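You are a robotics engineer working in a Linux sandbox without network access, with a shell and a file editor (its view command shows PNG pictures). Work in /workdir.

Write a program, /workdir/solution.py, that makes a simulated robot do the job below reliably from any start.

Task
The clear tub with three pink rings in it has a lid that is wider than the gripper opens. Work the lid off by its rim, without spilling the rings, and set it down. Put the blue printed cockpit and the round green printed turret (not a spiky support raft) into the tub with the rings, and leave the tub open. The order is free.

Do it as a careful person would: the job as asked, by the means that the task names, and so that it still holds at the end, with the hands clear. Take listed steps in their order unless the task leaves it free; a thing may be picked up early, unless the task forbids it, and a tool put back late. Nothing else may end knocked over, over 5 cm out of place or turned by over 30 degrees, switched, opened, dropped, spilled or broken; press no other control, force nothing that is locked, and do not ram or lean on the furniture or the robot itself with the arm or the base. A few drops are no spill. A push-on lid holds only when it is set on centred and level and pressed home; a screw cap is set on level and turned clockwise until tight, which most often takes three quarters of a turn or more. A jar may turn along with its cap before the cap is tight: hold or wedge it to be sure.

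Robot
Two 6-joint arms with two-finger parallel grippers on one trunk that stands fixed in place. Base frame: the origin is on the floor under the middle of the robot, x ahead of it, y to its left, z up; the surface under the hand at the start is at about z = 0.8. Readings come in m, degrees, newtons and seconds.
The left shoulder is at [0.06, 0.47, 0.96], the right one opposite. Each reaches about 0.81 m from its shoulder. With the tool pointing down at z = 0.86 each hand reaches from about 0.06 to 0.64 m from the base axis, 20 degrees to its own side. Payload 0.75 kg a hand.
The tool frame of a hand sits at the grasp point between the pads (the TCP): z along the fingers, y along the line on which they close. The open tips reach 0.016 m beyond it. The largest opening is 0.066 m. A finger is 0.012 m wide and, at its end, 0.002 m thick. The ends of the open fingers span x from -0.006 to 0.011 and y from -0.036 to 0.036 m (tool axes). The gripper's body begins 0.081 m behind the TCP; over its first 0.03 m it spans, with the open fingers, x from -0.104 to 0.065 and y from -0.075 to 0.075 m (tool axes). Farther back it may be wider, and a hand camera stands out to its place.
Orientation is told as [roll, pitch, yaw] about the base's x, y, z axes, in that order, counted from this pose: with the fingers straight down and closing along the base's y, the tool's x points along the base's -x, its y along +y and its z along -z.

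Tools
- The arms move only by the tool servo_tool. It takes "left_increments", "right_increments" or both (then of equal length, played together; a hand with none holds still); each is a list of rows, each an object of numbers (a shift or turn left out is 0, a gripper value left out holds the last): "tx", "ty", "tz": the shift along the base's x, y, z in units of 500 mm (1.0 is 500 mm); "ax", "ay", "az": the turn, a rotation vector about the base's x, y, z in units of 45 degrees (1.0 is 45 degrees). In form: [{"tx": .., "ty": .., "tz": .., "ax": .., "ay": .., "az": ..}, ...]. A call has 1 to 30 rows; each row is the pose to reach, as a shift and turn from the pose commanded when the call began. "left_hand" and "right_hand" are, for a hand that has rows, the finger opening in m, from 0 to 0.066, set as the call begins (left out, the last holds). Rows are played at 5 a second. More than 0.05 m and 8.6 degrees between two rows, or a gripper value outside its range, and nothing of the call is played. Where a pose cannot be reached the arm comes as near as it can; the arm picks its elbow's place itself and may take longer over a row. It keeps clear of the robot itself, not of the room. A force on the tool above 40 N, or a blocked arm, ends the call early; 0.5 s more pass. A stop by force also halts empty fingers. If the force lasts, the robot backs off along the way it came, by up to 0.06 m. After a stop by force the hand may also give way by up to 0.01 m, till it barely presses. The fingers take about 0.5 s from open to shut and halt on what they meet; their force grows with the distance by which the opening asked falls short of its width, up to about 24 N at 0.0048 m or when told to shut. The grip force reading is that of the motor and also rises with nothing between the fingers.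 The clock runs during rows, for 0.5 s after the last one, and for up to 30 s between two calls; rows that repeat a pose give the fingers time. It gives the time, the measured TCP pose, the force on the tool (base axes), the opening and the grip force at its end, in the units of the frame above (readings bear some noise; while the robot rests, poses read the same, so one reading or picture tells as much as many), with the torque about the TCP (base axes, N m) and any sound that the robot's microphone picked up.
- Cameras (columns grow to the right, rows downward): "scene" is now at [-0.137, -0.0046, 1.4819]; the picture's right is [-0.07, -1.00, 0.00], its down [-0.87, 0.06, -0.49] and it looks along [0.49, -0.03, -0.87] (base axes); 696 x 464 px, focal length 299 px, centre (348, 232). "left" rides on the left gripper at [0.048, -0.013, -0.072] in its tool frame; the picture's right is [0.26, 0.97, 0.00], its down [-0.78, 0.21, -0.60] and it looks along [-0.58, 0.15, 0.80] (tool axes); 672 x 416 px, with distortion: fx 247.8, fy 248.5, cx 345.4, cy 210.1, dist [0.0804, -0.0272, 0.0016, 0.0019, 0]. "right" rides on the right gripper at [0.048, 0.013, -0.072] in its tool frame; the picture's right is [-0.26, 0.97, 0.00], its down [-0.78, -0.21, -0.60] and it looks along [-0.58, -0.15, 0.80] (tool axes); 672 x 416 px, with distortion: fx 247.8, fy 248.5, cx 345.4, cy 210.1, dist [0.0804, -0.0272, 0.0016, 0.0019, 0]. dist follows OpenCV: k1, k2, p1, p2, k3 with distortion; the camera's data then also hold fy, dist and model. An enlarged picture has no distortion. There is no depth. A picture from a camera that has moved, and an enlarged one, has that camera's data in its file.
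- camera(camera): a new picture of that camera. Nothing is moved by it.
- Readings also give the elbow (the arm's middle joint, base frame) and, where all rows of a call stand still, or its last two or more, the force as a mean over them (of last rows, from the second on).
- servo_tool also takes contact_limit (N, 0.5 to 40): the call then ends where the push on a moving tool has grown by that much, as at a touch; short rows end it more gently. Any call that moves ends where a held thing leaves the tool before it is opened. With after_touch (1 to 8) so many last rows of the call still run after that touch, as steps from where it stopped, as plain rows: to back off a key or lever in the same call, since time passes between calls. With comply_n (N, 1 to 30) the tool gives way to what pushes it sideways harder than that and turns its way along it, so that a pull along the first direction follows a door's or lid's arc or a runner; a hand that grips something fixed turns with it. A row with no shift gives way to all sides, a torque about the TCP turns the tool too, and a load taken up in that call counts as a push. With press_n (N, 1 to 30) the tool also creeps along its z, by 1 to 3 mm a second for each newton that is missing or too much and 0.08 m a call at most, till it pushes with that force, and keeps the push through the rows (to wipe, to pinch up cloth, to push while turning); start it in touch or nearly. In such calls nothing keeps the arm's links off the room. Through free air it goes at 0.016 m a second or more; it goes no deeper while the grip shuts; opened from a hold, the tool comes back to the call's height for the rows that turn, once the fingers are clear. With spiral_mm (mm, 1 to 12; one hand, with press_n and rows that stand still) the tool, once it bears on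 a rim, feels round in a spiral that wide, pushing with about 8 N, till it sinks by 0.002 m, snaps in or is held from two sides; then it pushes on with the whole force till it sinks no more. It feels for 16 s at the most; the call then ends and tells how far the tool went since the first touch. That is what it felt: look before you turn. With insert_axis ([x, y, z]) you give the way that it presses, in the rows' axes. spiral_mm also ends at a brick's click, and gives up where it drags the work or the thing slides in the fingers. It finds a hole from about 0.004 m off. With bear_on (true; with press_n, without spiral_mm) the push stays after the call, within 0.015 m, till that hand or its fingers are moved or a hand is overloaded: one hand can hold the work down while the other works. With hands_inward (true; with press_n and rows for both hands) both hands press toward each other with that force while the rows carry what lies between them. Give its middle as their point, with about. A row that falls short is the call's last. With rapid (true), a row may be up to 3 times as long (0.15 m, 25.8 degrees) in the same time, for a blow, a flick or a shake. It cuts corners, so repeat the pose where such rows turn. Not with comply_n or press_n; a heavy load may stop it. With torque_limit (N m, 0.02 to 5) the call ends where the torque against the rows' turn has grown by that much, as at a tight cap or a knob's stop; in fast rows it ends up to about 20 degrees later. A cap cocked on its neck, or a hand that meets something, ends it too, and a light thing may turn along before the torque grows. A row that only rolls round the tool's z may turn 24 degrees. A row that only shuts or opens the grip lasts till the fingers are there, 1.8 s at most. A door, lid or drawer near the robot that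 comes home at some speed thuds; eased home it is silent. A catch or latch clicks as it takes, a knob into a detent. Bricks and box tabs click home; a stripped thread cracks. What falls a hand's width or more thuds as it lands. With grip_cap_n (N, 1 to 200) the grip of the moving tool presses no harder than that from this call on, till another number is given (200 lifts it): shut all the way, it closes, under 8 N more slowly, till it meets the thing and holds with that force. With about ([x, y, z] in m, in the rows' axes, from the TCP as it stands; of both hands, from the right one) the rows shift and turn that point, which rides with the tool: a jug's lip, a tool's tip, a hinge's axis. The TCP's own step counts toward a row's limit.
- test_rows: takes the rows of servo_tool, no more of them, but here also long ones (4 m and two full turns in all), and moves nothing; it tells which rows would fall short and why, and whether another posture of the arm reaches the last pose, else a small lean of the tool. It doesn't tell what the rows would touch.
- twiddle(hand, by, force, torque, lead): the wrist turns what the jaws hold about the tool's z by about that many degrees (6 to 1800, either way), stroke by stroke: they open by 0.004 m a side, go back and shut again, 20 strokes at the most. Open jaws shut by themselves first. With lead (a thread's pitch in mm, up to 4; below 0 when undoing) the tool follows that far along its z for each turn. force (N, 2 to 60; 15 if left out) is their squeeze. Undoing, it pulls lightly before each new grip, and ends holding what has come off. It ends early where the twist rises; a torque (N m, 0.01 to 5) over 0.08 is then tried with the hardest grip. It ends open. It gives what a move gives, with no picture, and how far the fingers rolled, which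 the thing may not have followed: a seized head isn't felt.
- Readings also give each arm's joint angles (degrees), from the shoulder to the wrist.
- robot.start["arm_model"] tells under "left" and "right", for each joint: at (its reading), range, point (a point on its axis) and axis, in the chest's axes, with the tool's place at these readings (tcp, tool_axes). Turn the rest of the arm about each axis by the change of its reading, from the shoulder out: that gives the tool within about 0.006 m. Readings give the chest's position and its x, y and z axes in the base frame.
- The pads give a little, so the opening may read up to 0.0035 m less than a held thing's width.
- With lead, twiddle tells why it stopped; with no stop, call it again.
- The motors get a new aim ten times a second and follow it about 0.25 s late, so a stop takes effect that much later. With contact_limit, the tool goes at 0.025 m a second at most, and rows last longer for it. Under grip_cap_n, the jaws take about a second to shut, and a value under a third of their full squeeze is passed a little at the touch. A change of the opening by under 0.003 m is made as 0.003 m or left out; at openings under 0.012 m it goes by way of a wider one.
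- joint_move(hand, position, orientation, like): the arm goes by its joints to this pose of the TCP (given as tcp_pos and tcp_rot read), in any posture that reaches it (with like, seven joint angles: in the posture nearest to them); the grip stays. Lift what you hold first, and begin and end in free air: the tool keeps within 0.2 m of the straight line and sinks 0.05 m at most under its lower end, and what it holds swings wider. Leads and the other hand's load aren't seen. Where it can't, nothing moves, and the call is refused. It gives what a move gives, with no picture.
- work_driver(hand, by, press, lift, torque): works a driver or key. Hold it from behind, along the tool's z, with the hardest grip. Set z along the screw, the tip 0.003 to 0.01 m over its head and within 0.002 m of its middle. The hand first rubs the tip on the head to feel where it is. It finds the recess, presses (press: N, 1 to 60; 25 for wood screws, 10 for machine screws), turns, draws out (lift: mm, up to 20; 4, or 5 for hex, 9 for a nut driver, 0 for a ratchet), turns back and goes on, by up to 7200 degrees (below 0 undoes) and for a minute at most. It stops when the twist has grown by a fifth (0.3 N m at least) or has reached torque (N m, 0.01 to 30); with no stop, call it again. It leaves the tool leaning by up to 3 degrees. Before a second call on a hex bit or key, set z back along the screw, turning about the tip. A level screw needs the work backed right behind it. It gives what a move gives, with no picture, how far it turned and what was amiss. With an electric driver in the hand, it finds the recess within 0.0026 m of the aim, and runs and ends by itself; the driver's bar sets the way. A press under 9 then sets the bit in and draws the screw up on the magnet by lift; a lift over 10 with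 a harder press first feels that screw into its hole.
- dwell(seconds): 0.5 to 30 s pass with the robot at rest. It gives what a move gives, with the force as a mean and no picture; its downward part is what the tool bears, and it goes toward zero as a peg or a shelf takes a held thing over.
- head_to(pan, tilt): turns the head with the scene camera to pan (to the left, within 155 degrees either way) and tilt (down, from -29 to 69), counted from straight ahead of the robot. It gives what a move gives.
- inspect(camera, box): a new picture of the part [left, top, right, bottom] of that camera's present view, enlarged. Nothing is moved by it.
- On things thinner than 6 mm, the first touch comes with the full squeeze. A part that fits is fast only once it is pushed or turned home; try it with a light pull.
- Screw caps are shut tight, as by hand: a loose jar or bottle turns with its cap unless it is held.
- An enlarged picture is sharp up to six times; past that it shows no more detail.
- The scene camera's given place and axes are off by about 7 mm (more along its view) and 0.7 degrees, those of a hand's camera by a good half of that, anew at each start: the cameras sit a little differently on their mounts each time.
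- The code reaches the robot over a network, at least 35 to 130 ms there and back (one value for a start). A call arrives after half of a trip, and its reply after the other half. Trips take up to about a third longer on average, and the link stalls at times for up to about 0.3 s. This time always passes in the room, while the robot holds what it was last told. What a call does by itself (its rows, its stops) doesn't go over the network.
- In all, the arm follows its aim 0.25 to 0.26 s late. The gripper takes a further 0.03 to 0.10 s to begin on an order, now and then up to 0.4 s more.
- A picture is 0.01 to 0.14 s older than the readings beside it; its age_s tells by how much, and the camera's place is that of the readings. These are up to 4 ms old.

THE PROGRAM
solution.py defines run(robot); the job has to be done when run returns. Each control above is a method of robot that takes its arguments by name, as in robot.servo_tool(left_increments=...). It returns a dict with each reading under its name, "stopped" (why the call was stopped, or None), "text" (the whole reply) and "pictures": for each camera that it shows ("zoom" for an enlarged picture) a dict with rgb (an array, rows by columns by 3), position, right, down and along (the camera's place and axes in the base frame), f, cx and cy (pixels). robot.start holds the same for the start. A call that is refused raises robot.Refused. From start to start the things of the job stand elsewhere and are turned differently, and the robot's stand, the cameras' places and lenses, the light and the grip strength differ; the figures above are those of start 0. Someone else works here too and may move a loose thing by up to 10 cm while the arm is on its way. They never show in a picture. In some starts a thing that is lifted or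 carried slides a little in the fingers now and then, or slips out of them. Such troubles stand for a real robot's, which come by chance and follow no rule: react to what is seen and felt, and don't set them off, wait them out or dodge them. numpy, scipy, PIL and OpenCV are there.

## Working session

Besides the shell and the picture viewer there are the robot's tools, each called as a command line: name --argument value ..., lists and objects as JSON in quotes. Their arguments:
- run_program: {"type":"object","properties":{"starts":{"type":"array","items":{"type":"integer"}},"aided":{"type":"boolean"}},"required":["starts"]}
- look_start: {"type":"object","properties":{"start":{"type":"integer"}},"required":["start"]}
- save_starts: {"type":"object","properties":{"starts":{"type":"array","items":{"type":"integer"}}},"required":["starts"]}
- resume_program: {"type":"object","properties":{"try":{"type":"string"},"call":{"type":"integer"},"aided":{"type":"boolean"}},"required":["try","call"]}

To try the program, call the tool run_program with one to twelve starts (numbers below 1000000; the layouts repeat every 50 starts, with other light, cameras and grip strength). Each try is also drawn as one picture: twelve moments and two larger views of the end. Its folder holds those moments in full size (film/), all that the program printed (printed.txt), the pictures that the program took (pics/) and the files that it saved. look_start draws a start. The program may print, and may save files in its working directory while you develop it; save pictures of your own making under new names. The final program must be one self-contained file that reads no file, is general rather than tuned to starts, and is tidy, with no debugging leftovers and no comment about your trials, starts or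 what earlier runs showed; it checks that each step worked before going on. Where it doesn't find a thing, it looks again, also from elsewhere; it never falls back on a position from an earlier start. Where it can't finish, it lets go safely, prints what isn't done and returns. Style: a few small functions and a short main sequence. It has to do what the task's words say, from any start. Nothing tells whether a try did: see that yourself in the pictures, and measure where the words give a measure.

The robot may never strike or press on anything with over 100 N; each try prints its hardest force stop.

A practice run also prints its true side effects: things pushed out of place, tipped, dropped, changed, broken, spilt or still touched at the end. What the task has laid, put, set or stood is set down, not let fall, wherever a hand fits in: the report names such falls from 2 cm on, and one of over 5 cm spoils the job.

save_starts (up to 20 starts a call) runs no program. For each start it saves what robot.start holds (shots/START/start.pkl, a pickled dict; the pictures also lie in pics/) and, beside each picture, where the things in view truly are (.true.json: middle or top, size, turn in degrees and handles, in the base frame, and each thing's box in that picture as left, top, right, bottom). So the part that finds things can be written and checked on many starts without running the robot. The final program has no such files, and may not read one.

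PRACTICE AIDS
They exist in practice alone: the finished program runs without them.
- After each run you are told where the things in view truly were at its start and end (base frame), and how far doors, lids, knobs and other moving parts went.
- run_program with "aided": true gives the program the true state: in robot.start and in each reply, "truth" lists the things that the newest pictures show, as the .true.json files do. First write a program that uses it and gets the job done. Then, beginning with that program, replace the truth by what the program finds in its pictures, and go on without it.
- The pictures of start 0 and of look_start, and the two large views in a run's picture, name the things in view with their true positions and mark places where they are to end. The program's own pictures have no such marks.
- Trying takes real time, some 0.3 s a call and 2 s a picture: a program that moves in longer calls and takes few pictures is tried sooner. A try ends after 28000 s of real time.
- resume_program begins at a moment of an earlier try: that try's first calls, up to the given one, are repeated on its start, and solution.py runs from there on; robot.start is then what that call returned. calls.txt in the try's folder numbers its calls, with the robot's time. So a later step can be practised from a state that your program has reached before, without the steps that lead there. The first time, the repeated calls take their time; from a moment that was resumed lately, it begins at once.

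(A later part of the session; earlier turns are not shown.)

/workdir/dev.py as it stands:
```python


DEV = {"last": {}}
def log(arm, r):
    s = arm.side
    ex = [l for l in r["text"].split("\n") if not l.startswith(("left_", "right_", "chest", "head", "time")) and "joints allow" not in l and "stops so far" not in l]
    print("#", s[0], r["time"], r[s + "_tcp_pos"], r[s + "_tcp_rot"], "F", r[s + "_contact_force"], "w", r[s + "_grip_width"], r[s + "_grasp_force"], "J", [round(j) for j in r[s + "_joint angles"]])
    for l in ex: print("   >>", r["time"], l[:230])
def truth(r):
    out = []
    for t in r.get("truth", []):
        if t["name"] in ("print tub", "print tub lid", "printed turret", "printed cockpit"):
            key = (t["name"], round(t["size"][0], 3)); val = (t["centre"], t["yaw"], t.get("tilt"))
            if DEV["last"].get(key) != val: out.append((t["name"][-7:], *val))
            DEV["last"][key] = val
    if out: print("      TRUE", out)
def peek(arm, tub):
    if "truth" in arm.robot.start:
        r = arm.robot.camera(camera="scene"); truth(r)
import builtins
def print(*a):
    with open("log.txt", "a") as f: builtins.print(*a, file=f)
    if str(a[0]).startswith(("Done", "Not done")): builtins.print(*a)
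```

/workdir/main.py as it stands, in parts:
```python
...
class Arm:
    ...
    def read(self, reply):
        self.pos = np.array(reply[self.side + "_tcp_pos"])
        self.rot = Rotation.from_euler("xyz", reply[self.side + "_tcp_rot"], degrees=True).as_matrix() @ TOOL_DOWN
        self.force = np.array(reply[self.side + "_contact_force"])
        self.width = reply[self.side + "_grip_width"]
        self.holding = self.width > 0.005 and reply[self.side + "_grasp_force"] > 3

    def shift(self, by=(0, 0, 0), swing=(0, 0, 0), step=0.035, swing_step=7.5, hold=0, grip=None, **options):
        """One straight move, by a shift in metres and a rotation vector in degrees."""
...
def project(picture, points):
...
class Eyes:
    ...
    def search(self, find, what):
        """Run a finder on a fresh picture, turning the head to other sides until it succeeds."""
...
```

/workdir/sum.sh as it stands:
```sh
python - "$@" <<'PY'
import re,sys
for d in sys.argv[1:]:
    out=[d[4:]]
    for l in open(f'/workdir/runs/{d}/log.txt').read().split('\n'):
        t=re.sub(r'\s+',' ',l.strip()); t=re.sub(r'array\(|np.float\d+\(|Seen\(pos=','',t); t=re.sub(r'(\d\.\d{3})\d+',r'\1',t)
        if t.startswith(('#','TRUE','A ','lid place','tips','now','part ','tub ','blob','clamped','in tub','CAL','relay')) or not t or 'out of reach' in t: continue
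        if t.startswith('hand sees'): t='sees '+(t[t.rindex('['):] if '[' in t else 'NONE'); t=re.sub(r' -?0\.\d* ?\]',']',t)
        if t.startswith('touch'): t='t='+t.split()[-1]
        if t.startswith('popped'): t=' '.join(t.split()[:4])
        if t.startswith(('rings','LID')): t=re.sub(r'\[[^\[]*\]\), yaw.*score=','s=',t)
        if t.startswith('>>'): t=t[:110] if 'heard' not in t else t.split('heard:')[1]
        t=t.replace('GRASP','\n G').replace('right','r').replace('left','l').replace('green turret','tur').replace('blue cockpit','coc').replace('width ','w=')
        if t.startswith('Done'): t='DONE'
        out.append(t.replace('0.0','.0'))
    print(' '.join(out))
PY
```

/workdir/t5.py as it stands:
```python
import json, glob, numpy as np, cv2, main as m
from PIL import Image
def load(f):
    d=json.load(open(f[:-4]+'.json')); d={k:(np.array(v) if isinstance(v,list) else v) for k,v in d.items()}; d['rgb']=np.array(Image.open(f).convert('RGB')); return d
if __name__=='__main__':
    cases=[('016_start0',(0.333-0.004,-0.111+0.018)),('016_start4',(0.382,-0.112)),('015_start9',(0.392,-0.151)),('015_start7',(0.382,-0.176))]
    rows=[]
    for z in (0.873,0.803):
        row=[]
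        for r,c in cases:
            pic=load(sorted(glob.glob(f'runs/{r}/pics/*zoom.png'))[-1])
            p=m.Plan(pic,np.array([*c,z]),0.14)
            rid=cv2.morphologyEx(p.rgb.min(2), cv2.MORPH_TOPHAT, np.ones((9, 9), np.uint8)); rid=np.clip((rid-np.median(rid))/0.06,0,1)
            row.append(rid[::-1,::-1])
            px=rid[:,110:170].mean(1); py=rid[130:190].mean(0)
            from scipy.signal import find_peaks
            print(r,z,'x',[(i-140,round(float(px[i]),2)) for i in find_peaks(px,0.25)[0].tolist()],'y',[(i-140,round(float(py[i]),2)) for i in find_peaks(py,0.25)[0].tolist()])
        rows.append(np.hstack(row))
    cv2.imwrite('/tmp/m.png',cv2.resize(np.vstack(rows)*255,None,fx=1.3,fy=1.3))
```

```bash
cd /workdir && ./sum.sh runs/../028_start153 028_start160 2>/dev/null | cut -c1-260; ./sum.sh 028_start153 028_start160 | cut -c1-300; awk '/popped/{f=1} f{print} /LID/{exit}' runs/028_start153/log.txt | cut -c1-170
```

```text
start153  pop popped True toe 4.5 rings [-.003 .008] >> 104.2 stopped in row 4 (r hand): the held thing l the tool; the commanded pose is now the measured o LID 0.148 [.03 .072 0. ] -26.0 
 G l coc .012 [0.234 0.16 ] 8 18 head [ 0. -0.] sees [.011 .000] sees [-.001 -.000] t=.000 miss -.005 .001 t=.001 miss -.000 .002 w=.030 put l .010 
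 G r coc .018 [0.278 .027] 0 -70 head None sees [.005 .000] sees [ .001 -.000] t=.000 miss -.000 .001 w=.030 over tub 0.33 [0. 0.] .0 put r .013 
 G l tur .011 [0.453 0.135] 16 -131 head [-0. 0.] sees [ .013 -.004] sees [.001 .000] t=.000 miss -.006 -.000 t=.000 miss -.001 -.005 t=.000 miss -.000 -.006 w=.035 put l .003 
 G r tur .018 [0.292 .023] 0 -70 head [-.004 -.001] sees [ .005 -.001] sees [ .002 -.001] t=.000 miss .002 -.000 w=.036 over tub 0.32 [0. 0.] .0 put r .004 Not done: both parts are in the open tub, but I do not see the lid lying flat on the bench
start160 popped False toe 4.5  pop popped True toe 1.5 rings [-.003 .003] LID 0.408 [-.007 .024 0. ] 1.0 
 G r coc -.007 [0.343 .07 ] 20 -73 head [-0. -0.] sees [-.003 -.005] sees [-.000 .001] t=-.002 miss -.006 -.002 t=-.002 miss .001 -.001 w=.031 over tub 0.3 [0. 0.] -0.5 put r .010 
 G r tur -.016 [ 0.565 -.053] 24 40 head [-0. 0.] sees [-.011 -.006] sees [-.000 .000] t=.012 miss -.009 .002 t=.017 
 G r tur -.013 [ 0.564 -.053] 24 40 head [0. 0.] sees [-.011 -.006] sees [-.000 .000] t=.009 miss -.005 .002 t=.015 miss -.015 -.000 t=.021 
 G r tur -.012 [ 0.564 -.053] 24 40 head [0. 0.] sees [-.011 -.006] sees [-.000 .000] t=.009 miss -.005 .001 t=.017 
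 G r tur -.014 [ 0.565 -.053] 24 40 head [0. 0.] sees [-.011 -.005] sees [-.000 .000] t=.009 miss -.007 .000 t=.013 miss -.011 -.000 t=.019 
 G r tur -.014 [ 0.565 -.053] 28 40 head [-0. .001] sees [-.013 -.005] sees [.005 .003] t=.014 miss -.018 .004 t=.018 
 G r tur -.024 [ 0.565 -.053] 32 -61 head [0. 0.] sees [-.011 -.002] sees [.000 .001] t=.001 miss -.01 .001 t=-.001 miss .001 -.002 w=.033 over tub 0.29 [-.002 0. ] .0 put r .027 DONE
   popped True toe 4.5 A [ 0.3474 -0.1969  0.8366] B [ 0.283  -0.2012  0.8488]
# r 68.1 [0.3372, -0.216, 0.8519] [7.5, -59.7, 87.6] F [8.5, -12.2, -0.2] w 0.0656 0.1 J [16, 22, 0, 130, 82, 60, -143]
# r 69.5 [0.3309, -0.2519, 0.8481] [7.7, -60.0, 88.8] F [9.8, 2.9, -10.9] w 0.066 0.1 J [9, 22, 0, 132, 77, 63, -146]
# r 74.1 [0.3473, -0.2669, 0.8967] [68.9, 0.1, 0.3] F [9.3, 1.4, -9.9] w 0.046 0.0 J [3, 16, 0, 134, 82, 70, -59]
# r 74.8 [0.3493, -0.2611, 0.8988] [69.9, -0.4, -1.0] F [6.9, -1.4, -0.6] w 0.046 0.0 J [4, 16, 0, 135, 85, 70, -60]
# r 75.6 [0.3465, -0.25, 0.8936] [70.3, -0.8, -0.5] F [-2.5, -1.8, 6.3] w 0.046 0.1 J [6, 18, 0, 135, 87, 69, -62]
# r 76.4 [0.3445, -0.2425, 0.8854] [70.1, 0.3, -0.3] F [-9.2, -3.8, 5.3] w 0.046 0.1 J [8, 19, 0, 135, 88, 69, -62]
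# r 77.2 [0.3449, -0.2332, 0.8844] [69.9, 0.2, -0.7] F [-9.0, -3.6, 6.0] w 0.046 0.1 J [10, 20, 0, 135, 90, 67, -62]
# r 78.0 [0.3452, -0.2246, 0.8851] [69.8, 0.2, -0.7] F [-7.6, -4.7, 2.7] w 0.046 0.1 J [12, 20, 0, 134, 92, 67, -62]
# r 78.8 [0.3467, -0.2138, 0.8876] [70.0, -0.3, -0.5] F [-9.3, -5.6, 6.4] w 0.046 0.0 J [14, 20, 0, 133, 93, 66, -61]
# r 81.1 [0.3484, -0.2134, 0.8876] [69.9, -0.1, -0.8] F [-6.9, -8.6, 7.0] w 0.046 0.1 J [14, 20, 0, 133, 93, 66, -61]
# l 82.5 [0.3456, 0.0382, 0.8362] [-1.3, -50.9, -87.4] F [8.7, -11.3, -8.0] w 0.056 0.1 J [44, 30, 0, 110, 91, 33, -122]
# l 84.5 [0.3467, 0.038, 0.9653] [-2.0, -50.6, -86.9] F [-1.8, 0.8, -8.4] w 0.056 0.0 J [44, 15, 0, 104, 61, 39, -86]
# l 87.9 [0.2822, 0.4454, 1.0793] [1.1, -0.9, -2.0] F [-2.0, 0.4, -8.4] w 0.066 0.0 J [7, -26, 0, 112, -1, 94, 5]
# r 89.6 [0.3495, -0.2103, 0.8886] [70.2, -1.0, -0.6] F [-5.8, -1.2, 4.2] w 0.0133 32.4 J [14, 20, 0, 133, 94, 66, -62]
# r 90.9 [0.3473, -0.2102, 0.9105] [70.2, 1.0, -0.7] F [-0.3, -0.6, -9.5] w 0.0121 33.1 J [14, 15, 0, 133, 91, 66, -55]
# r 92.1 [0.3472, -0.2106, 0.9101] [69.5, 1.0, -0.7] F [2.3, -0.3, -9.9] w 0.0181 0.1 J [14, 15, 0, 133, 91, 65, -54]
# r 93.5 [0.3477, -0.2105, 0.9109] [69.7, 0.7, -0.8] F [3.7, 0.4, -1.7] w 0.0117 32.8 J [14, 15, 0, 133, 91, 65, -55]
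# r 94.9 [0.3486, -0.2072, 0.9434] [79.5, -0.4, -0.5] F [10.4, 3.5, -6.0] w 0.01 33.1 J [13, 15, 0, 133, 96, 74, -58]
# r 96.2 [0.3466, -0.2089, 0.9746] [90.5, -1.2, -0.3] F [0.4, 2.2, 5.4] w 0.01 32.9 J [12, 16, 0, 134, 101, 84, -62]
   rings [-0.003  0.008]
# r 100.5 [0.3496, -0.4397, 0.9631] [90.8, 0.0, -1.0] F [-8.3, 7.0, 5.0] w 0.0098 32.6 J [-31, 23, 0, 125, 65, 106, -61]
# r 102.3 [0.3515, -0.4423, 0.8938] [75.4, -0.1, -0.5] F [-4.1, -0.3, 6.1] w 0.0106 32.5 J [-30, 26, 0, 124, 58, 91, -64]
# r 104.2 [0.3501, -0.4414, 0.8615] [66.3, 1.0, -0.3] F [0.4, 1.5, 0.1] w 0.0 25.7 J [-28, 26, 0, 125, 55, 82, -63]
   >> 104.2 stopped in row 4 (right hand): the held thing left the tool; the commanded pose is now the measured one
# r 105.9 [0.3503, -0.4796, 0.8737] [66.5, 1.1, -0.3] F [-6.7, 5.3, 1.1] w 0.026 0.0 J [-34, 26, 0, 121, 50, 87, -62]
# r 107.5 [0.3502, -0.4813, 0.9584] [67.2, 2.6, -0.3] F [-0.3, 0.3, -8.8] w 0.026 0.1 J [-34, 14, 0, 118, 50, 97, -49]
# r 109.9 [0.283, -0.4504, 1.0622] [-0.5, 0.8, 1.7] F [2.5, -0.1, -8.4] w 0.066 0.0 J [5, -25, 0, 114, 0, 92, 4]
   tub Tub(pos=array([ 0.34 , -0.152,  0.874]), yaw=np.float64(-9.0), score=np.float32(0.18413591), covered=True) Tub(pos=array([ 0.343, -0.153,  0.874]), yaw=np.float64(
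   LID 0.1489906 [0.03  0.072 0.   ] -26.0
```

View /workdir/runs/028_start153/film.png

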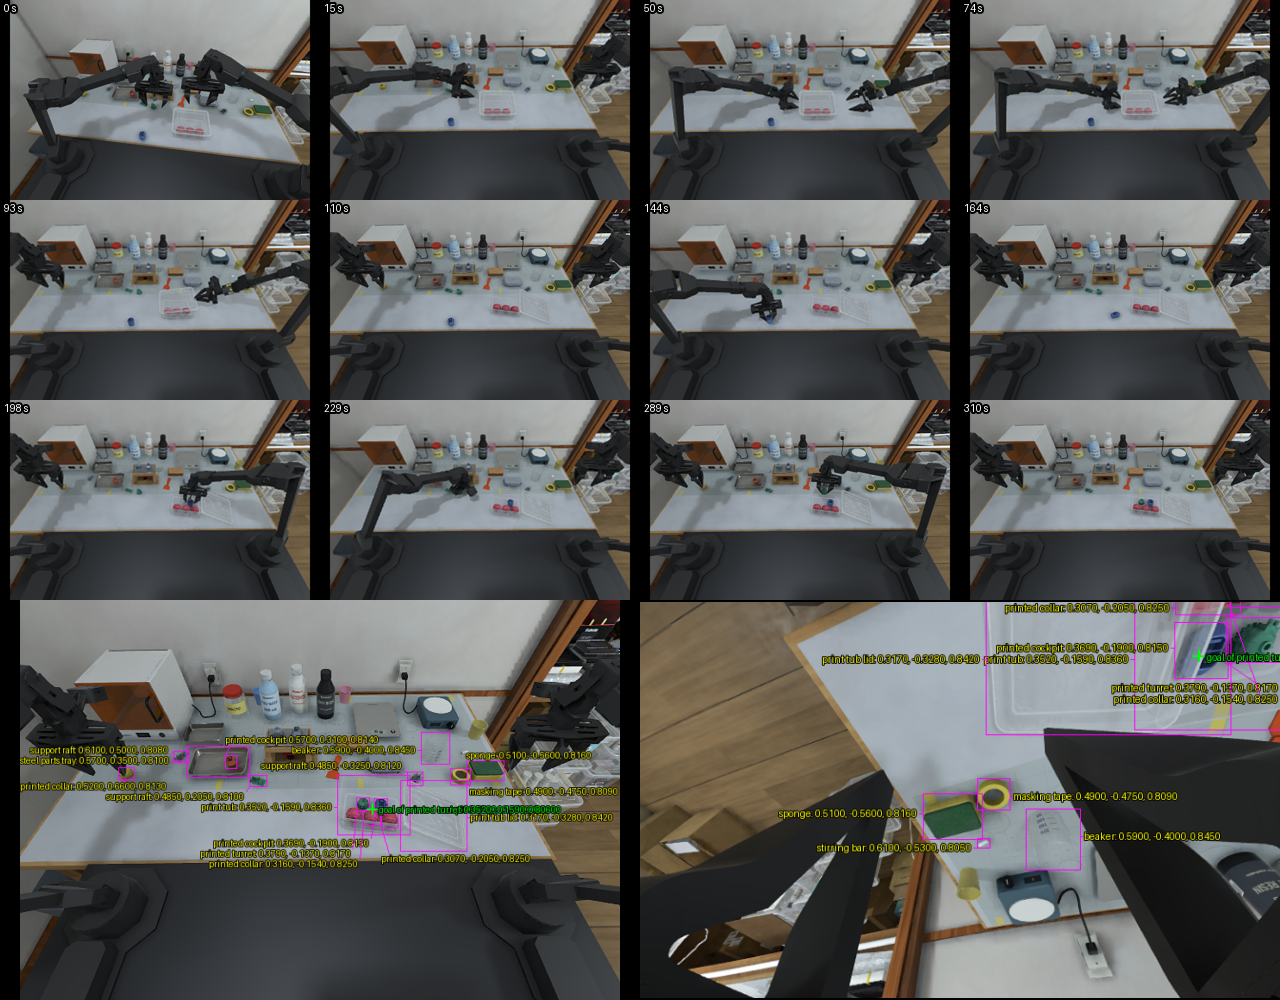

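```bash
cd /workdir && cat > t20.py <<'E'
import sys; sys.path.insert(0,'/workdir')
import numpy as np, cv2, glob, re, main as m
from t5 import load
out=[]
for d in sys.argv[1:]:
    log=open(f'runs/{d}/log.txt').read().split('\n')
    i=[k for k,l in enumerate(log) if 'rings' in l][0]
    j=max(k for k in range(i) if log[k].startswith('# r'))
    t=float(log[j].split()[2]); w=log[j].split(' w ')[1].split()[0]
    pos=np.array(eval(re.search(r'\[.*?\]',log[j]).group(0)))
    calls=[l.split() for l in open(f'runs/{d}/calls.txt')]
    n=[int(c[0]) for c in calls if c[-1]=='camera' and float(c[1])>=t-0.05][0]
    pics=sorted(glob.glob(f'runs/{d}/pics/*_scene.png'))
    import json
    best=min(pics,key=lambda p: abs(int(p[-13:-10])-n-2))
    P=load(best); u,v=m.project(P,pos+[0,0.09,-0.05]); u,v=int(u),int(v)
    im=cv2.imread(best)[v-60:v+60,u-80:u+80]; im=cv2.resize(im,None,fx=2.4,fy=2.4,interpolation=cv2.INTER_CUBIC)
    cv2.putText(im,f'{d} w={w} {best[-13:-10]}',(3,14),0,0.5,(0,255,255)); out.append(im)
while len(out)%4: out.append(0*out[0])
cv2.imwrite('/tmp/a.png',np.vstack([np.hstack(out[i:i+4]) for i in range(0,len(out),4)]))
E
python t20.py $(ls runs | grep ^028)
```

```text
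(no output)
```

View /tmp/a.png

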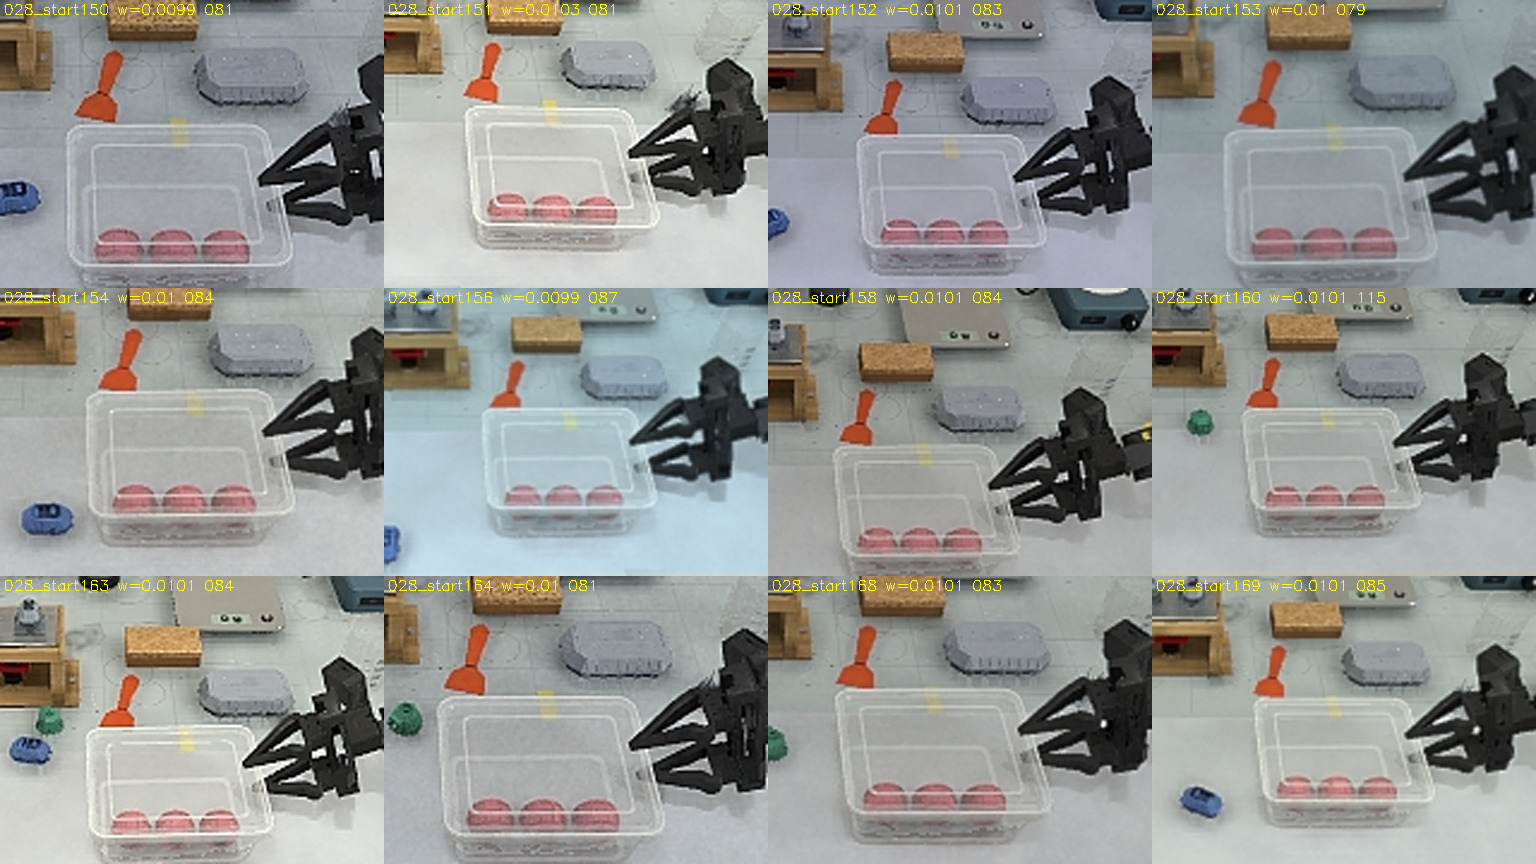

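```bash
cd /workdir && for d in runs/027_start10[1245] runs/026_start{3,13}; do echo $d; awk '/popped True/{f=1} f{print} /LID/{exit}' $d/log.txt | grep -A1 -B1 "TRUE" | grep -v "^--" | sed 's/ F \[.*\] w/ w/; s/ J .*//' | tail -17 | cut -c1-170; done 2>&1 | head -75
```

```text
runs/027_start101
      TRUE [('tub lid', [0.331, -0.198, 0.964], -90.0, 0)]
   rings [-0.003  0.008]
# r 95.3 [0.3425, -0.5383, 0.9548] [90.7, -0.6, 1.6] w 0.0099 33.2
      TRUE [('tub lid', [0.338, -0.429, 0.957], -90.0, 1)]
# r 97.1 [0.3415, -0.5417, 0.8875] [75.1, -0.1, 2.1] w 0.0099 32.8
      TRUE [('tub lid', [0.337, -0.436, 0.86], -90.0, 15)]
# r 98.5 [0.3398, -0.5386, 0.855] [67.3, 0.8, 1.6] w 0.0109 33.7
      TRUE [('tub lid', [0.336, -0.431, 0.829], -90.0, 13)]
# r 100.6 [0.3398, -0.5385, 0.8547] [67.2, 0.8, 1.7] w 0.0198 0.2
# r 101.9 [0.3398, -0.5382, 0.8388] [57.8, 0.4, 2.3] w 0.0198 0.4
      TRUE [('tub lid', [0.336, -0.432, 0.819], -90.0, 7)]
# r 103.0 [0.3401, -0.5395, 0.8275] [52.1, 0.1, 1.7] w 0.0198 0.5
      TRUE [('tub lid', [0.336, -0.433, 0.812], -90.0, 4)]
# r 104.8 [0.3402, -0.5765, 0.8434] [51.3, -0.6, 2.1] w 0.0259 0.0
# r 108.7 [0.2824, -0.4537, 1.0637] [-1.0, 0.5, 1.3] w 0.0659 0.1
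      TRUE [('tub lid', [0.335, -0.432, 0.805], -91.0, 0)]
   tub Tub(pos=array([ 0.322, -0.214,  0.874]), yaw=np.float64(0.5), score=np.float32(0.1371195), covered=True) Tub(pos=array([ 0.325, -0.216,  0.874]), yaw=np.float64(1.
runs/027_start102
      TRUE [('int tub', [0.383, -0.161, 0.836], -89.0, 0), ('tub lid', [0.383, -0.161, 0.871], -89.0, 0)]
# r 66.3 [0.4055, -0.319, 0.9019] [69.4, 0.1, 0.1] w 0.046 0.0
# r 87.5 [0.4075, -0.2591, 0.9498] [79.5, 0.1, -1.2] w 0.0099 32.0
      TRUE [('int tub', [0.383, -0.148, 0.836], -89.0, 0), ('tub lid', [0.387, -0.142, 0.907], -89.0, 14)]
# r 88.9 [0.4055, -0.2599, 0.9832] [90.1, -1.6, -0.7] w 0.0099 32.0
      TRUE [('tub lid', [0.384, -0.137, 0.96], -89.0, 4)]
   rings [-0.004  0.01 ]
# r 93.1 [0.4082, -0.4916, 0.969] [90.6, 0.1, -1.1] w 0.0099 31.7
      TRUE [('tub lid', [0.393, -0.369, 0.948], -89.0, 5)]
# r 94.9 [0.4103, -0.4943, 0.9018] [75.5, 0.1, -0.7] w 0.0099 32.8
      TRUE [('tub lid', [0.392, -0.382, 0.852], -88.0, 19)]
# r 96.3 [0.4079, -0.4911, 0.867] [66.8, 0.7, -0.4] w 0.011 32.3
      TRUE [('tub lid', [0.391, -0.377, 0.828], -89.0, 12)]
# r 97.6 [0.4069, -0.4908, 0.8659] [66.6, 1.0, -0.4] w 0.02 0.1
# r 98.7 [0.4091, -0.4928, 0.8542] [58.2, 0.2, -0.5] w 0.02 0.2
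      TRUE [('tub lid', [0.39, -0.376, 0.805], -89.0, 0)]
# r 100.0 [0.4084, -0.4915, 0.8416] [51.9, 0.1, -0.5] w 0.02 0.1
runs/027_start104
      TRUE [('tub lid', [0.385, -0.098, 0.973], -90.0, 2)]
   rings [-0.003  0.007]
# r 95.7 [0.376, -0.4273, 0.9521] [91.0, 0.1, 5.6] w 0.0101 24.9
      TRUE [('tub lid', [0.379, -0.328, 0.957], -90.0, 2)]
# r 97.6 [0.3778, -0.4289, 0.8829] [75.3, 0.3, 6.4] w 0.0101 24.9
      TRUE [('tub lid', [0.381, -0.332, 0.856], -90.0, 14)]
# r 99.1 [0.3773, -0.4289, 0.8516] [66.7, 0.4, 6.6] w 0.0113 24.9
      TRUE [('tub lid', [0.381, -0.33, 0.827], -90.0, 12)]
# r 100.5 [0.3761, -0.4285, 0.8498] [66.3, 0.8, 6.5] w 0.0203 0.6
# r 101.7 [0.3768, -0.429, 0.8377] [58.6, 0.2, 6.5] w 0.0203 0.2
      TRUE [('tub lid', [0.38, -0.332, 0.818], -90.0, 7)]
# r 103.0 [0.377, -0.4286, 0.8229] [51.9, 0.2, 6.6] w 0.0203 0.4
      TRUE [('tub lid', [0.38, -0.332, 0.81], -90.0, 3)]
# r 105.0 [0.3748, -0.4656, 0.8335] [51.6, 0.3, 6.6] w 0.0261 0.1
# r 109.0 [0.2835, -0.4511, 1.0643] [-0.6, 0.1, 1.4] w 0.0659 0.1
      TRUE [('tub lid', [0.38, -0.332, 0.805], -90.0, 0)]
   tub Tub(pos=array([ 0.358, -0.095,  0.874]), yaw=np.float64(1.0), score=np.float32(0.16640966), covered=True) Tub(pos=array([ 0.37 , -0.087,  0.874]), yaw=np.float64(1
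runs/027_start105
      TRUE [('int tub', [0.38, -0.211, 0.836], -90.0, 0), ('tub lid', [0.38, -0.211, 0.871], -90.0, 0)]
# r 68.6 [0.3936, -0.371, 0.8895] [69.8, 0.6, -2.5] w 0.0459 0.0
# r 89.9 [0.3925, -0.3112, 0.9431] [79.7, 0.0, -3.9] w 0.01 33.4
      TRUE [('int tub', [0.379, -0.199, 0.836], -90.0, 0), ('tub lid', [0.382, -0.197, 0.912], -91.0, 14)]
# r 91.3 [0.3929, -0.3118, 0.97] [90.1, -1.1, -3.7] w 0.01 32.7
      TRUE [('tub lid', [0.382, -0.194, 0.959], -91.0, 5)]
   rings [-0.003  0.007]
# r 95.6 [0.3957, -0.5437, 0.9632] [90.5, -0.6, -3.7] w 0.01 32.5
      TRUE [('tub lid', [0.379, -0.425, 0.948], -86.0, 6)]
# r 97.5 [0.3924, -0.5451, 0.8912] [75.0, -0.2, -3.9] w 0.01 32.9
      TRUE [('tub lid', [0.375, -0.434, 0.847], -86.0, 21)]
# r 99.0 [0.3935, -0.5434, 0.86] [66.7, 0.4, -3.7] w 0.0104 33.2
      TRUE [('tub lid', [0.376, -0.428, 0.828], -86.0, 13)]
# r 100.0 [0.3924, -0.5432, 0.8592] [66.5, 0.7, -3.4] w 0.0204 0.0
# r 101.2 [0.3925, -0.5432, 0.8411] [58.9, 0.9, -3.6] w 0.0204 0.1
      TRUE [('tub lid', [0.375, -0.428, 0.805], -87.0, 0)]
# r 102.5 [0.3929, -0.5427, 0.8333] [51.9, 0.0, -3.3] w 0.0204 0.1
runs/026_start3
      TRUE [('tub lid', [0.332, -0.094, 0.969], -90.0, 3)]
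   rings [-0.003  0.008]
```

```bash
cd /workdir && awk '$2>88 && $2<108' runs/028_start153/calls.txt; grep -E "CAL|lid place|now " runs/028_start153/log.txt | cut -c1-150; cat > x5.py <<'E'


def run(robot):
    sounds = []
    right = Arm(robot, "right", sounds)
    r = robot.camera(camera="scene"); truth(r)
    for k in range(4):
        right.shift([0.0, -0.058, -0.002], step=0.015)
        r = robot.camera(camera="scene"); truth(r)
        robot.camera(camera="right")
E
cat main.py dev.py x5.py | sed 's/self.mount = camera_error.*/self.mount = np.zeros(3)/' > solution.py
```

```text
66 89.6 s servo_tool
67 90.9 s servo_tool
68 92.1 s servo_tool
69 93.5 s servo_tool
70 94.9 s servo_tool
71 96.2 s servo_tool
72 96.3 s camera
73 100.5 s servo_tool
74 102.3 s servo_tool
75 104.2 s servo_tool
76 105.9 s servo_tool
77 107.5 s servo_tool
   lid place (np.float64(-5.551115123125783e-17), np.float64(-0.23))
   now Tub(pos=array([ 0.322, -0.096,  0.874]), yaw=np.float64(0.5), score=np.float32(0.4100145), covered=True)
   now Tub(pos=array([ 0.322, -0.096,  0.874]), yaw=np.float64(0.5), score=np.float32(0.3537679), covered=True)
   CAL left [-0.009   0.0086 -0.0035] -1.1 0.0025
   CAL right [-0.019   0.0033 -0.0096] 1.5 -0.0015
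   now Tub(pos=array([ 0.322, -0.096,  0.874]), yaw=np.float64(0.5), score=np.float32(0.42910248), covered=True)
   >> 104.2 stopped in row 4 (right hand): the held thing left the tool; the commanded pose is now the measured one
```

```bash
cd /workdir && cat > x5.py <<'E'


def run(robot):
    r = robot.camera(camera="scene"); truth(r)
    robot.inspect(camera="scene", box=[330, 150, 630, 350])
    robot.camera(camera="right")
    builtins.print([(t["name"], t["centre"], t["yaw"], t.get("tilt")) for t in r["truth"] if "tub" in t["name"]])
E
cat main.py dev.py x5.py > solution.py
```

```text
(no output)
```

resume_program --try "028_start153" --call 73 --aided true

```text
start 153: the program ran to its end; ended at 101 s after 3 calls; force stops 0; side effects: print tub was pushed out of place; print tub/cap is still touched; picture: runs/029_start153/film.png
truly, at the start (base frame, m): print tub middle [0.33, -0.1, 0.836], turned -90.0 degrees; printed cockpit middle [0.245, 0.162, 0.812], turned -73.0 degrees; printed turret middle [0.466, 0.134, 0.814], turned 128.0 degrees; print tub lid middle [0.33, -0.1, 0.87], turned -90.0 degrees; printed collar middle [0.293, -0.101, 0.825], turned -91.0 degrees; printed collar middle [0.294, -0.049, 0.825], turned -91.0 degrees; printed collar middle [0.293, -0.153, 0.825], turned -91.0 degrees; support raft middle [0.485, 0.205, 0.81], turned -110.0 degrees; cockpit print middle [0.59, 0.07, 0.918], turned -90.0 degrees; turret print middle [0.59, 0.132, 0.921], turned -90.0 degrees; loaded build plate middle [0.59, 0.1, 0.856], turned -90.0 degrees; plastic scraper middle [0.548, -0.06, 0.803], turned -15.0 degrees; printed hull middle [0.55, -0.23, 0.815], turned -90.0 degrees; support raft middle [0.485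, -0.325, 0.812], turned -50.0 degrees; printed cockpit middle [0.57, 0.31, 0.814], turned -70.0 degrees
truly, at the end (base frame, m): print tub middle [0.353, -0.159, 0.836], turned -99.0 degrees; printed cockpit middle [0.245, 0.162, 0.812], turned -73.0 degrees; printed turret middle [0.466, 0.134, 0.814], turned 128.0 degrees; print tub lid middle [0.332, -0.331, 0.916], turned -85.0 degrees; masking tape middle [0.49, -0.475, 0.809], turned -90.0 degrees; support raft middle [0.485, -0.325, 0.812], turned -50.0 degrees; sponge middle [0.51, -0.56, 0.816]; printed collar middle [0.308, -0.205, 0.825], turned -100.0 degrees; beaker middle [0.59, -0.4, 0.845], turned -90.0 degrees; printed collar middle [0.317, -0.154, 0.825], turned -100.0 degrees; stirring bar middle [0.61, -0.53, 0.805], turned -70.0 degrees; printed hull middle [0.55, -0.23, 0.815], turned -90.0 degrees; printed collar middle [0.326, -0.103, 0.825], turned -100.0 degrees; steel parts tray middle [0.57, 0.35, 0.81], turned -88.0 degrees; support raft middle [0.485, 0.205, 0.81], turned -110.0 degrees; printed cockpit middle [0.57, 0.31, 0.814], turned -70.0 degrees
truly, parts that move: kitchen scale tare button slides from 0 (shut) to 2 (open) mm: -0 at the start, -0 to -0 on the way, -0 at the end
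[('print tub', [0.353, -0.159, 0.836], -99.0, 0), ('print tub lid', [0.332, -0.331, 0.916], -85.0, 25)]
```

resume_program --try "028_start153" --call 72 --aided true

```text
start 153: the program ran to its end; ended at 97 s after 3 calls; force stops 0; side effects: print tub/cap is still touched; picture: runs/030_start153/film.png
truly, at the start (base frame, m): print tub middle [0.33, -0.1, 0.836], turned -90.0 degrees; printed cockpit middle [0.245, 0.162, 0.812], turned -73.0 degrees; printed turret middle [0.466, 0.134, 0.814], turned 128.0 degrees; print tub lid middle [0.33, -0.1, 0.87], turned -90.0 degrees; printed collar middle [0.293, -0.101, 0.825], turned -91.0 degrees; printed collar middle [0.294, -0.049, 0.825], turned -91.0 degrees; printed collar middle [0.293, -0.153, 0.825], turned -91.0 degrees; support raft middle [0.485, 0.205, 0.81], turned -110.0 degrees; cockpit print middle [0.59, 0.07, 0.918], turned -90.0 degrees; turret print middle [0.59, 0.132, 0.921], turned -90.0 degrees; loaded build plate middle [0.59, 0.1, 0.856], turned -90.0 degrees; plastic scraper middle [0.548, -0.06, 0.803], turned -15.0 degrees; printed hull middle [0.55, -0.23, 0.815], turned -90.0 degrees; support raft middle [0.485, -0.325, 0.812], turned -50.0 degrees; printed cockpit middle [0.57, 0.31, 0.814], turned -70.0 degrees
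truly, at the end (base frame, m): print tub middle [0.335, -0.1, 0.836], turned -89.0 degrees; printed cockpit middle [0.245, 0.162, 0.812], turned -73.0 degrees; printed turret middle [0.466, 0.134, 0.814], turned 128.0 degrees; print tub lid middle [0.331, -0.093, 0.968], turned -88.0 degrees; printed collar middle [0.298, -0.153, 0.825], turned -90.0 degrees; printed collar middle [0.299, -0.101, 0.825], turned -90.0 degrees; printed collar middle [0.299, -0.049, 0.825], turned -90.0 degrees; support raft middle [0.485, -0.325, 0.812], turned -50.0 degrees; printed hull middle [0.55, -0.23, 0.815], turned -90.0 degrees; plastic scraper middle [0.548, -0.06, 0.803], turned -15.0 degrees; beaker middle [0.59, -0.4, 0.845], turned -90.0 degrees; masking tape middle [0.49, -0.475, 0.809], turned -90.0 degrees; sanding block middle [0.654, -0.12, 0.815], turned -90.0 degrees; cockpit print middle [0.59, 0.07, 0.918], turned -90.0 degrees; loaded build plate middle [0.59, 0.1, 0.856], turned -90.0 degrees; steel parts tray middle [0.57, 0.35, 0.81], turned -88.0 degrees
truly, parts that move: kitchen scale tare button slides from 0 (shut) to 2 (open) mm: -0 at the start, -0 to -0 on the way, -0 at the end
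[('print tub', [0.335, -0.1, 0.836], -89.0, 0), ('print tub lid', [0.331, -0.093, 0.968], -88.0, 4)]
```

```bash
cd /workdir && python - <<'E'
import glob,re,pickle
for d in sorted(glob.glob('runs/02[0-7]_*')):
    try: L=open(d+'/log.txt').read().split('\n')
    except: continue
    idx=[i for i,l in enumerate(L) if l.strip().startswith('rings')]
    for i in idx:
        def lid(l):
            m=re.search(r"'tub lid', (\[.*?\]), (\S+), (\d+)",l); return m and (eval(m.group(1)),float(m.group(2)),int(m.group(3)))
        a=[lid(l) for l in L[:i] if lid(l)][-1:]; b=[lid(l) for l in L[i:] if lid(l)][:2]
        if a and len(b)==2: print(d[5:].replace('_start','/'),a[0][2],b[0][2],b[1][2]-15,'yaw',int(b[0][1]-a[0][1]),int(b[1][1]-a[0][1]),end=' | ')
s=pickle.load(open(sorted(glob.glob('shots/*/start.pkl'))[0],'rb'))
print(); print([(j['range']) for j in s['arm_model']['right']['joints']] if 'joints' in s['arm_model']['right'] else s['arm_model']['right'])
E
```

```text
023/13 9 8 -8 yaw 0 1 | 023/3 4 6 2 yaw 0 1 | 023/55 2 1 1 yaw 0 0 | 023/57 7 7 -1 yaw 0 0 | 023/58 5 6 5 yaw -1 1 | 023/59 2 0 1 yaw 1 1 | 023/60 2 3 0 yaw 0 0 | 023/63 24 23 10 yaw 1 2 | 023/64 2 5 2 yaw -1 0 | 023/67 4 4 4 yaw 0 1 | 023/69 2 1 1 yaw 0 1 | 023/8 4 10 8 yaw -2 0 | 024/10 3 4 0 yaw 0 0 | 024/108 5 6 4 yaw -2 0 | 024/13 8 6 6 yaw 0 0 | 024/58 5 6 4 yaw 0 1 | 024/63 11 12 -12 yaw 0 0 | 024/8 5 6 4 yaw -1 0 | 026/0 5 3 3 yaw 1 1 | 026/10 4 4 0 yaw 1 0 | 026/13 5 2 2 yaw -1 0 | 026/14 2 5 1 yaw -1 0 | 026/3 3 6 2 yaw 0 1 | 026/58 5 6 5 yaw 0 1 | 026/63 5 4 5 yaw 1 1 | 026/8 4 6 5 yaw -1 0 | 027/101 0 1 0 yaw 0 0 | 027/102 4 5 4 yaw 0 1 | 027/104 2 2 -1 yaw 0 0 | 027/105 5 6 6 yaw 5 5 | 027/106 1 2 0 yaw -1 0 | 027/107 6 6 -1 yaw 0 0 | 027/109 1 0 0 yaw 0 1 | 027/111 2 2 -1 yaw 0 0 | 027/112 5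 3 0 yaw 0 1 | 027/115 1 0 1 yaw 0 0 | 027/116 4 2 -2 yaw 0 0 | 027/117 5 5 6 yaw 0 0 | 
{'at': [59.75, 9.26, 0.0, 73.15, -0.03, 98.33, 59.64], 'range': [[-175.0, 175.0], [-104.0, 70.0], [0.0, 0.0], [2.0, 178.0], [-175.0, 175.0], [-105.0, 126.0], [-175.0, 175.0]], 'point': [[0.06, -0.47, -0.0481], [0.06, -0.47, 0.0], [0.06, -0.47, 0.0], [0.1139, -0.3775, 0.2865], [0.2138, -0.2063, 0.3129], [0.2638, -0.1207, 0.3261], [0.2631, -0.1219, 0.2214]], 'axis': [[0.0, 0.0, 1.0], [-0.8638, 0.5038, 0.0], [0.0, 0.0, 0.0], [-0.8638, 0.5038, 0.0], [0.4994, 0.8562, 0.1321], [-0.8638, 0.5039, -0.0006], [-0.006, -0.0114, -0.9999]], 'slides': [False, False, False, False, False, False, False], 'tcp': [0.2626, -0.1229, 0.1264], 'tool_axes': [[-1.0, -0.001, 0.0052], [-0.001, 0.9999, -0.0114], [-0.0052, -0.0114, -0.9999]]}
```

```bash
cd /workdir && grep -n -E "GRASP|touch|miss|CAL" runs/028_start160/log.txt | head -24 | cut -c1-120; awk '/GRASP right green/{c++} c==1' runs/028_start160/log.txt | grep "^#" | cut -c1-140; ls runs/028_start160/film; ls runs/028_start160/pics | grep right.png | tr '\n' ' '
```

```text
20:   CAL left [0.0079 0.0061 0.0005] -2.5 0.0043
22:   CAL right [ 0.0078 -0.0072 -0.0032] -2.7 0.003
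137:   GRASP right blue cockpit -0.0079 [0.343 0.07 ] 20 -73
151:   touch right [ 0.0035 -0.0018 -0.0024] -0.0024
153:   miss -0.0067 -0.0029
157:   touch right [ 0.0001  0.0058 -0.0025] -0.0025
159:   miss 0.0018 -0.0015
184:   GRASP right green turret -0.0168 [ 0.565 -0.053] 24 40
199:   touch right [-0.0031 -0.0013  0.0122] 0.0122
201:   miss -0.0094 0.0027
207:   touch right [-0.0073 -0.0002  0.0178] 0.0178
217:   GRASP right green turret -0.0138 [ 0.564 -0.053] 24 40
232:   touch right [-0.0039 -0.0022  0.0097] 0.0097
234:   miss -0.0051 0.0025
241:   touch right [-0.005   0.0032  0.0154] 0.0154
243:   miss -0.0151 -0.0001
249:   touch right [-0.0116 -0.0006  0.0216] 0.0216
259:   GRASP right green turret -0.0128 [ 0.564 -0.053] 24 40
274:   touch right [-0.0041 -0.0012  0.0097] 0.0097
276:   miss -0.0058 0.0015
283:   touch right [-0.0044  0.0037  0.0179] 0.0179
293:   GRASP right green turret -0.0148 [ 0.565 -0.053] 24 40
308:   touch right [-0.0042 -0.      0.0097] 0.0097
310:   miss -0.0072 0.0008
# r 206.0 [0.5361, -0.0788, 0.9561] [0.4, -23.6, 39.1] F [-18.8, -16.0, -6.1] w 0.0601 0.0 J [39, 40, 0, 53, 0, 64, 0]
# r 207.0 [0.5421, -0.0715, 0.8983] [0.3, -24.5, 39.3] F [5.4, 2.1, 6.2] w 0.0601 0.0 J [40, 43, 0, 58, 0, 54, 0]
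# r 208.1 [0.5394, -0.0687, 0.8601] [-0.2, -24.1, 40.1] F [5.1, 2.7, 5.5] w 0.0601 0.1 J [40, 46, 0, 61, 0, 50, 0]
# r 208.9 [0.5387, -0.0694, 0.8578] [-0.1, -24.0, 39.6] F [7.3, 4.7, 5.4] w 0.0601 0.0 J [40, 46, 0, 61, 0, 49, 0]
# r 210.1 [0.5437, -0.0653, 0.8309] [-0.1, -23.0, 39.6] F [-18.6, -15.1, 2.1] w 0.0601 0.0 J [40, 50, 0, 58, 0, 49, 1]
# r 210.8 [0.5473, -0.0621, 0.83] [-0.1, -24.2, 39.6] F [-12.9, -12.6, 3.5] w 0.0601 0.0 J [40, 50, 0, 58, 0, 48, 1]
# r 213.6 [0.5498, -0.059, 0.8301] [0.1, -25.3, 39.5] F [-3.5, -2.3, 8.5] w 0.0601 0.0 J [40, 50, 0, 58, 0, 46, 0]
# r 214.6 [0.5444, -0.0649, 0.8269] [0.0, -23.9, 39.3] F [20.1, 14.5, 3.0] w 0.0601 0.1 J [40, 50, 0, 60, 0, 47, 1]
# r 215.6 [0.5375, -0.0654, 0.8255] [-0.1, -22.4, 39.6] F [15.6, 11.5, -1.8] w 0.0601 0.1 J [40, 50, 0, 60, 0, 48, 1]
# r 216.5 [0.5361, -0.064, 0.8259] [0.1, -22.4, 39.9] F [6.7, 5.1, -6.5] w 0.0601 0.0 J [40, 50, 0, 60, 0, 48, 1]
# r 217.5 [0.5406, -0.0623, 0.8387] [-0.3, -24.0, 39.5] F [11.0, 7.8, -4.9] w 0.0601 0.0 J [40, 48, 0, 60, -1, 48, 2]
# r 220.2 [0.5456, -0.0579, 0.8357] [-0.2, -27.0, 39.6] F [2.9, 2.9, 5.9] w 0.0601 0.1 J [40, 48, 0, 61, -1, 43, 2]
# r 221.4 [0.5453, -0.0581, 0.8355] [-0.2, -26.9, 39.6] F [2.8, 2.1, 5.0] w 0.0601 0.1 J [40, 48, 0, 61, -1, 43, 2]
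# r 223.3 [0.5454, -0.0589, 0.9426] [-0.4, -24.2, 39.3] F [-2.7, -2.6, -8.3] w 0.0601 0.1 J [40, 45, 0, 46, -1, 65, 2]
# r 224.4 [0.5444, -0.0569, 0.9737] [0.1, -26.4, 39.7] F [-0.1, 1.2, -7.6] w 0.0601 0.0 J [40, 43, 0, 44, 0, 66, 1]
# r 227.8 [0.2832, -0.4463, 1.0949] [0.1, -3.5, 0.3] F [9.4, 1.9, 7.1] w 0.066 0.1 J [6, -27, 0, 110, 0, 94, 6]
00_0s.png
01_27s.png
02_61s.png
03_95s.png
04_127s.png
05_155s.png
06_202s.png
07_257s.png
08_314s.png
09_351s.png
10_381s.png
11_412s.png
000_right.png 150_right.png 152_right.png 158_right.png 162_right.png 191_right.png 193_right.png 199_right.png 219_right.png 221_right.png 226_right.png 234_right.png 254_right.png 256_right.png 261_right.png 282_right.png 284_right.png 289_right.png 296_right.png 314_right.png 316_right.png 322_right.png 341_right.png 343_right.png 349_right.png 357_right.png 
```

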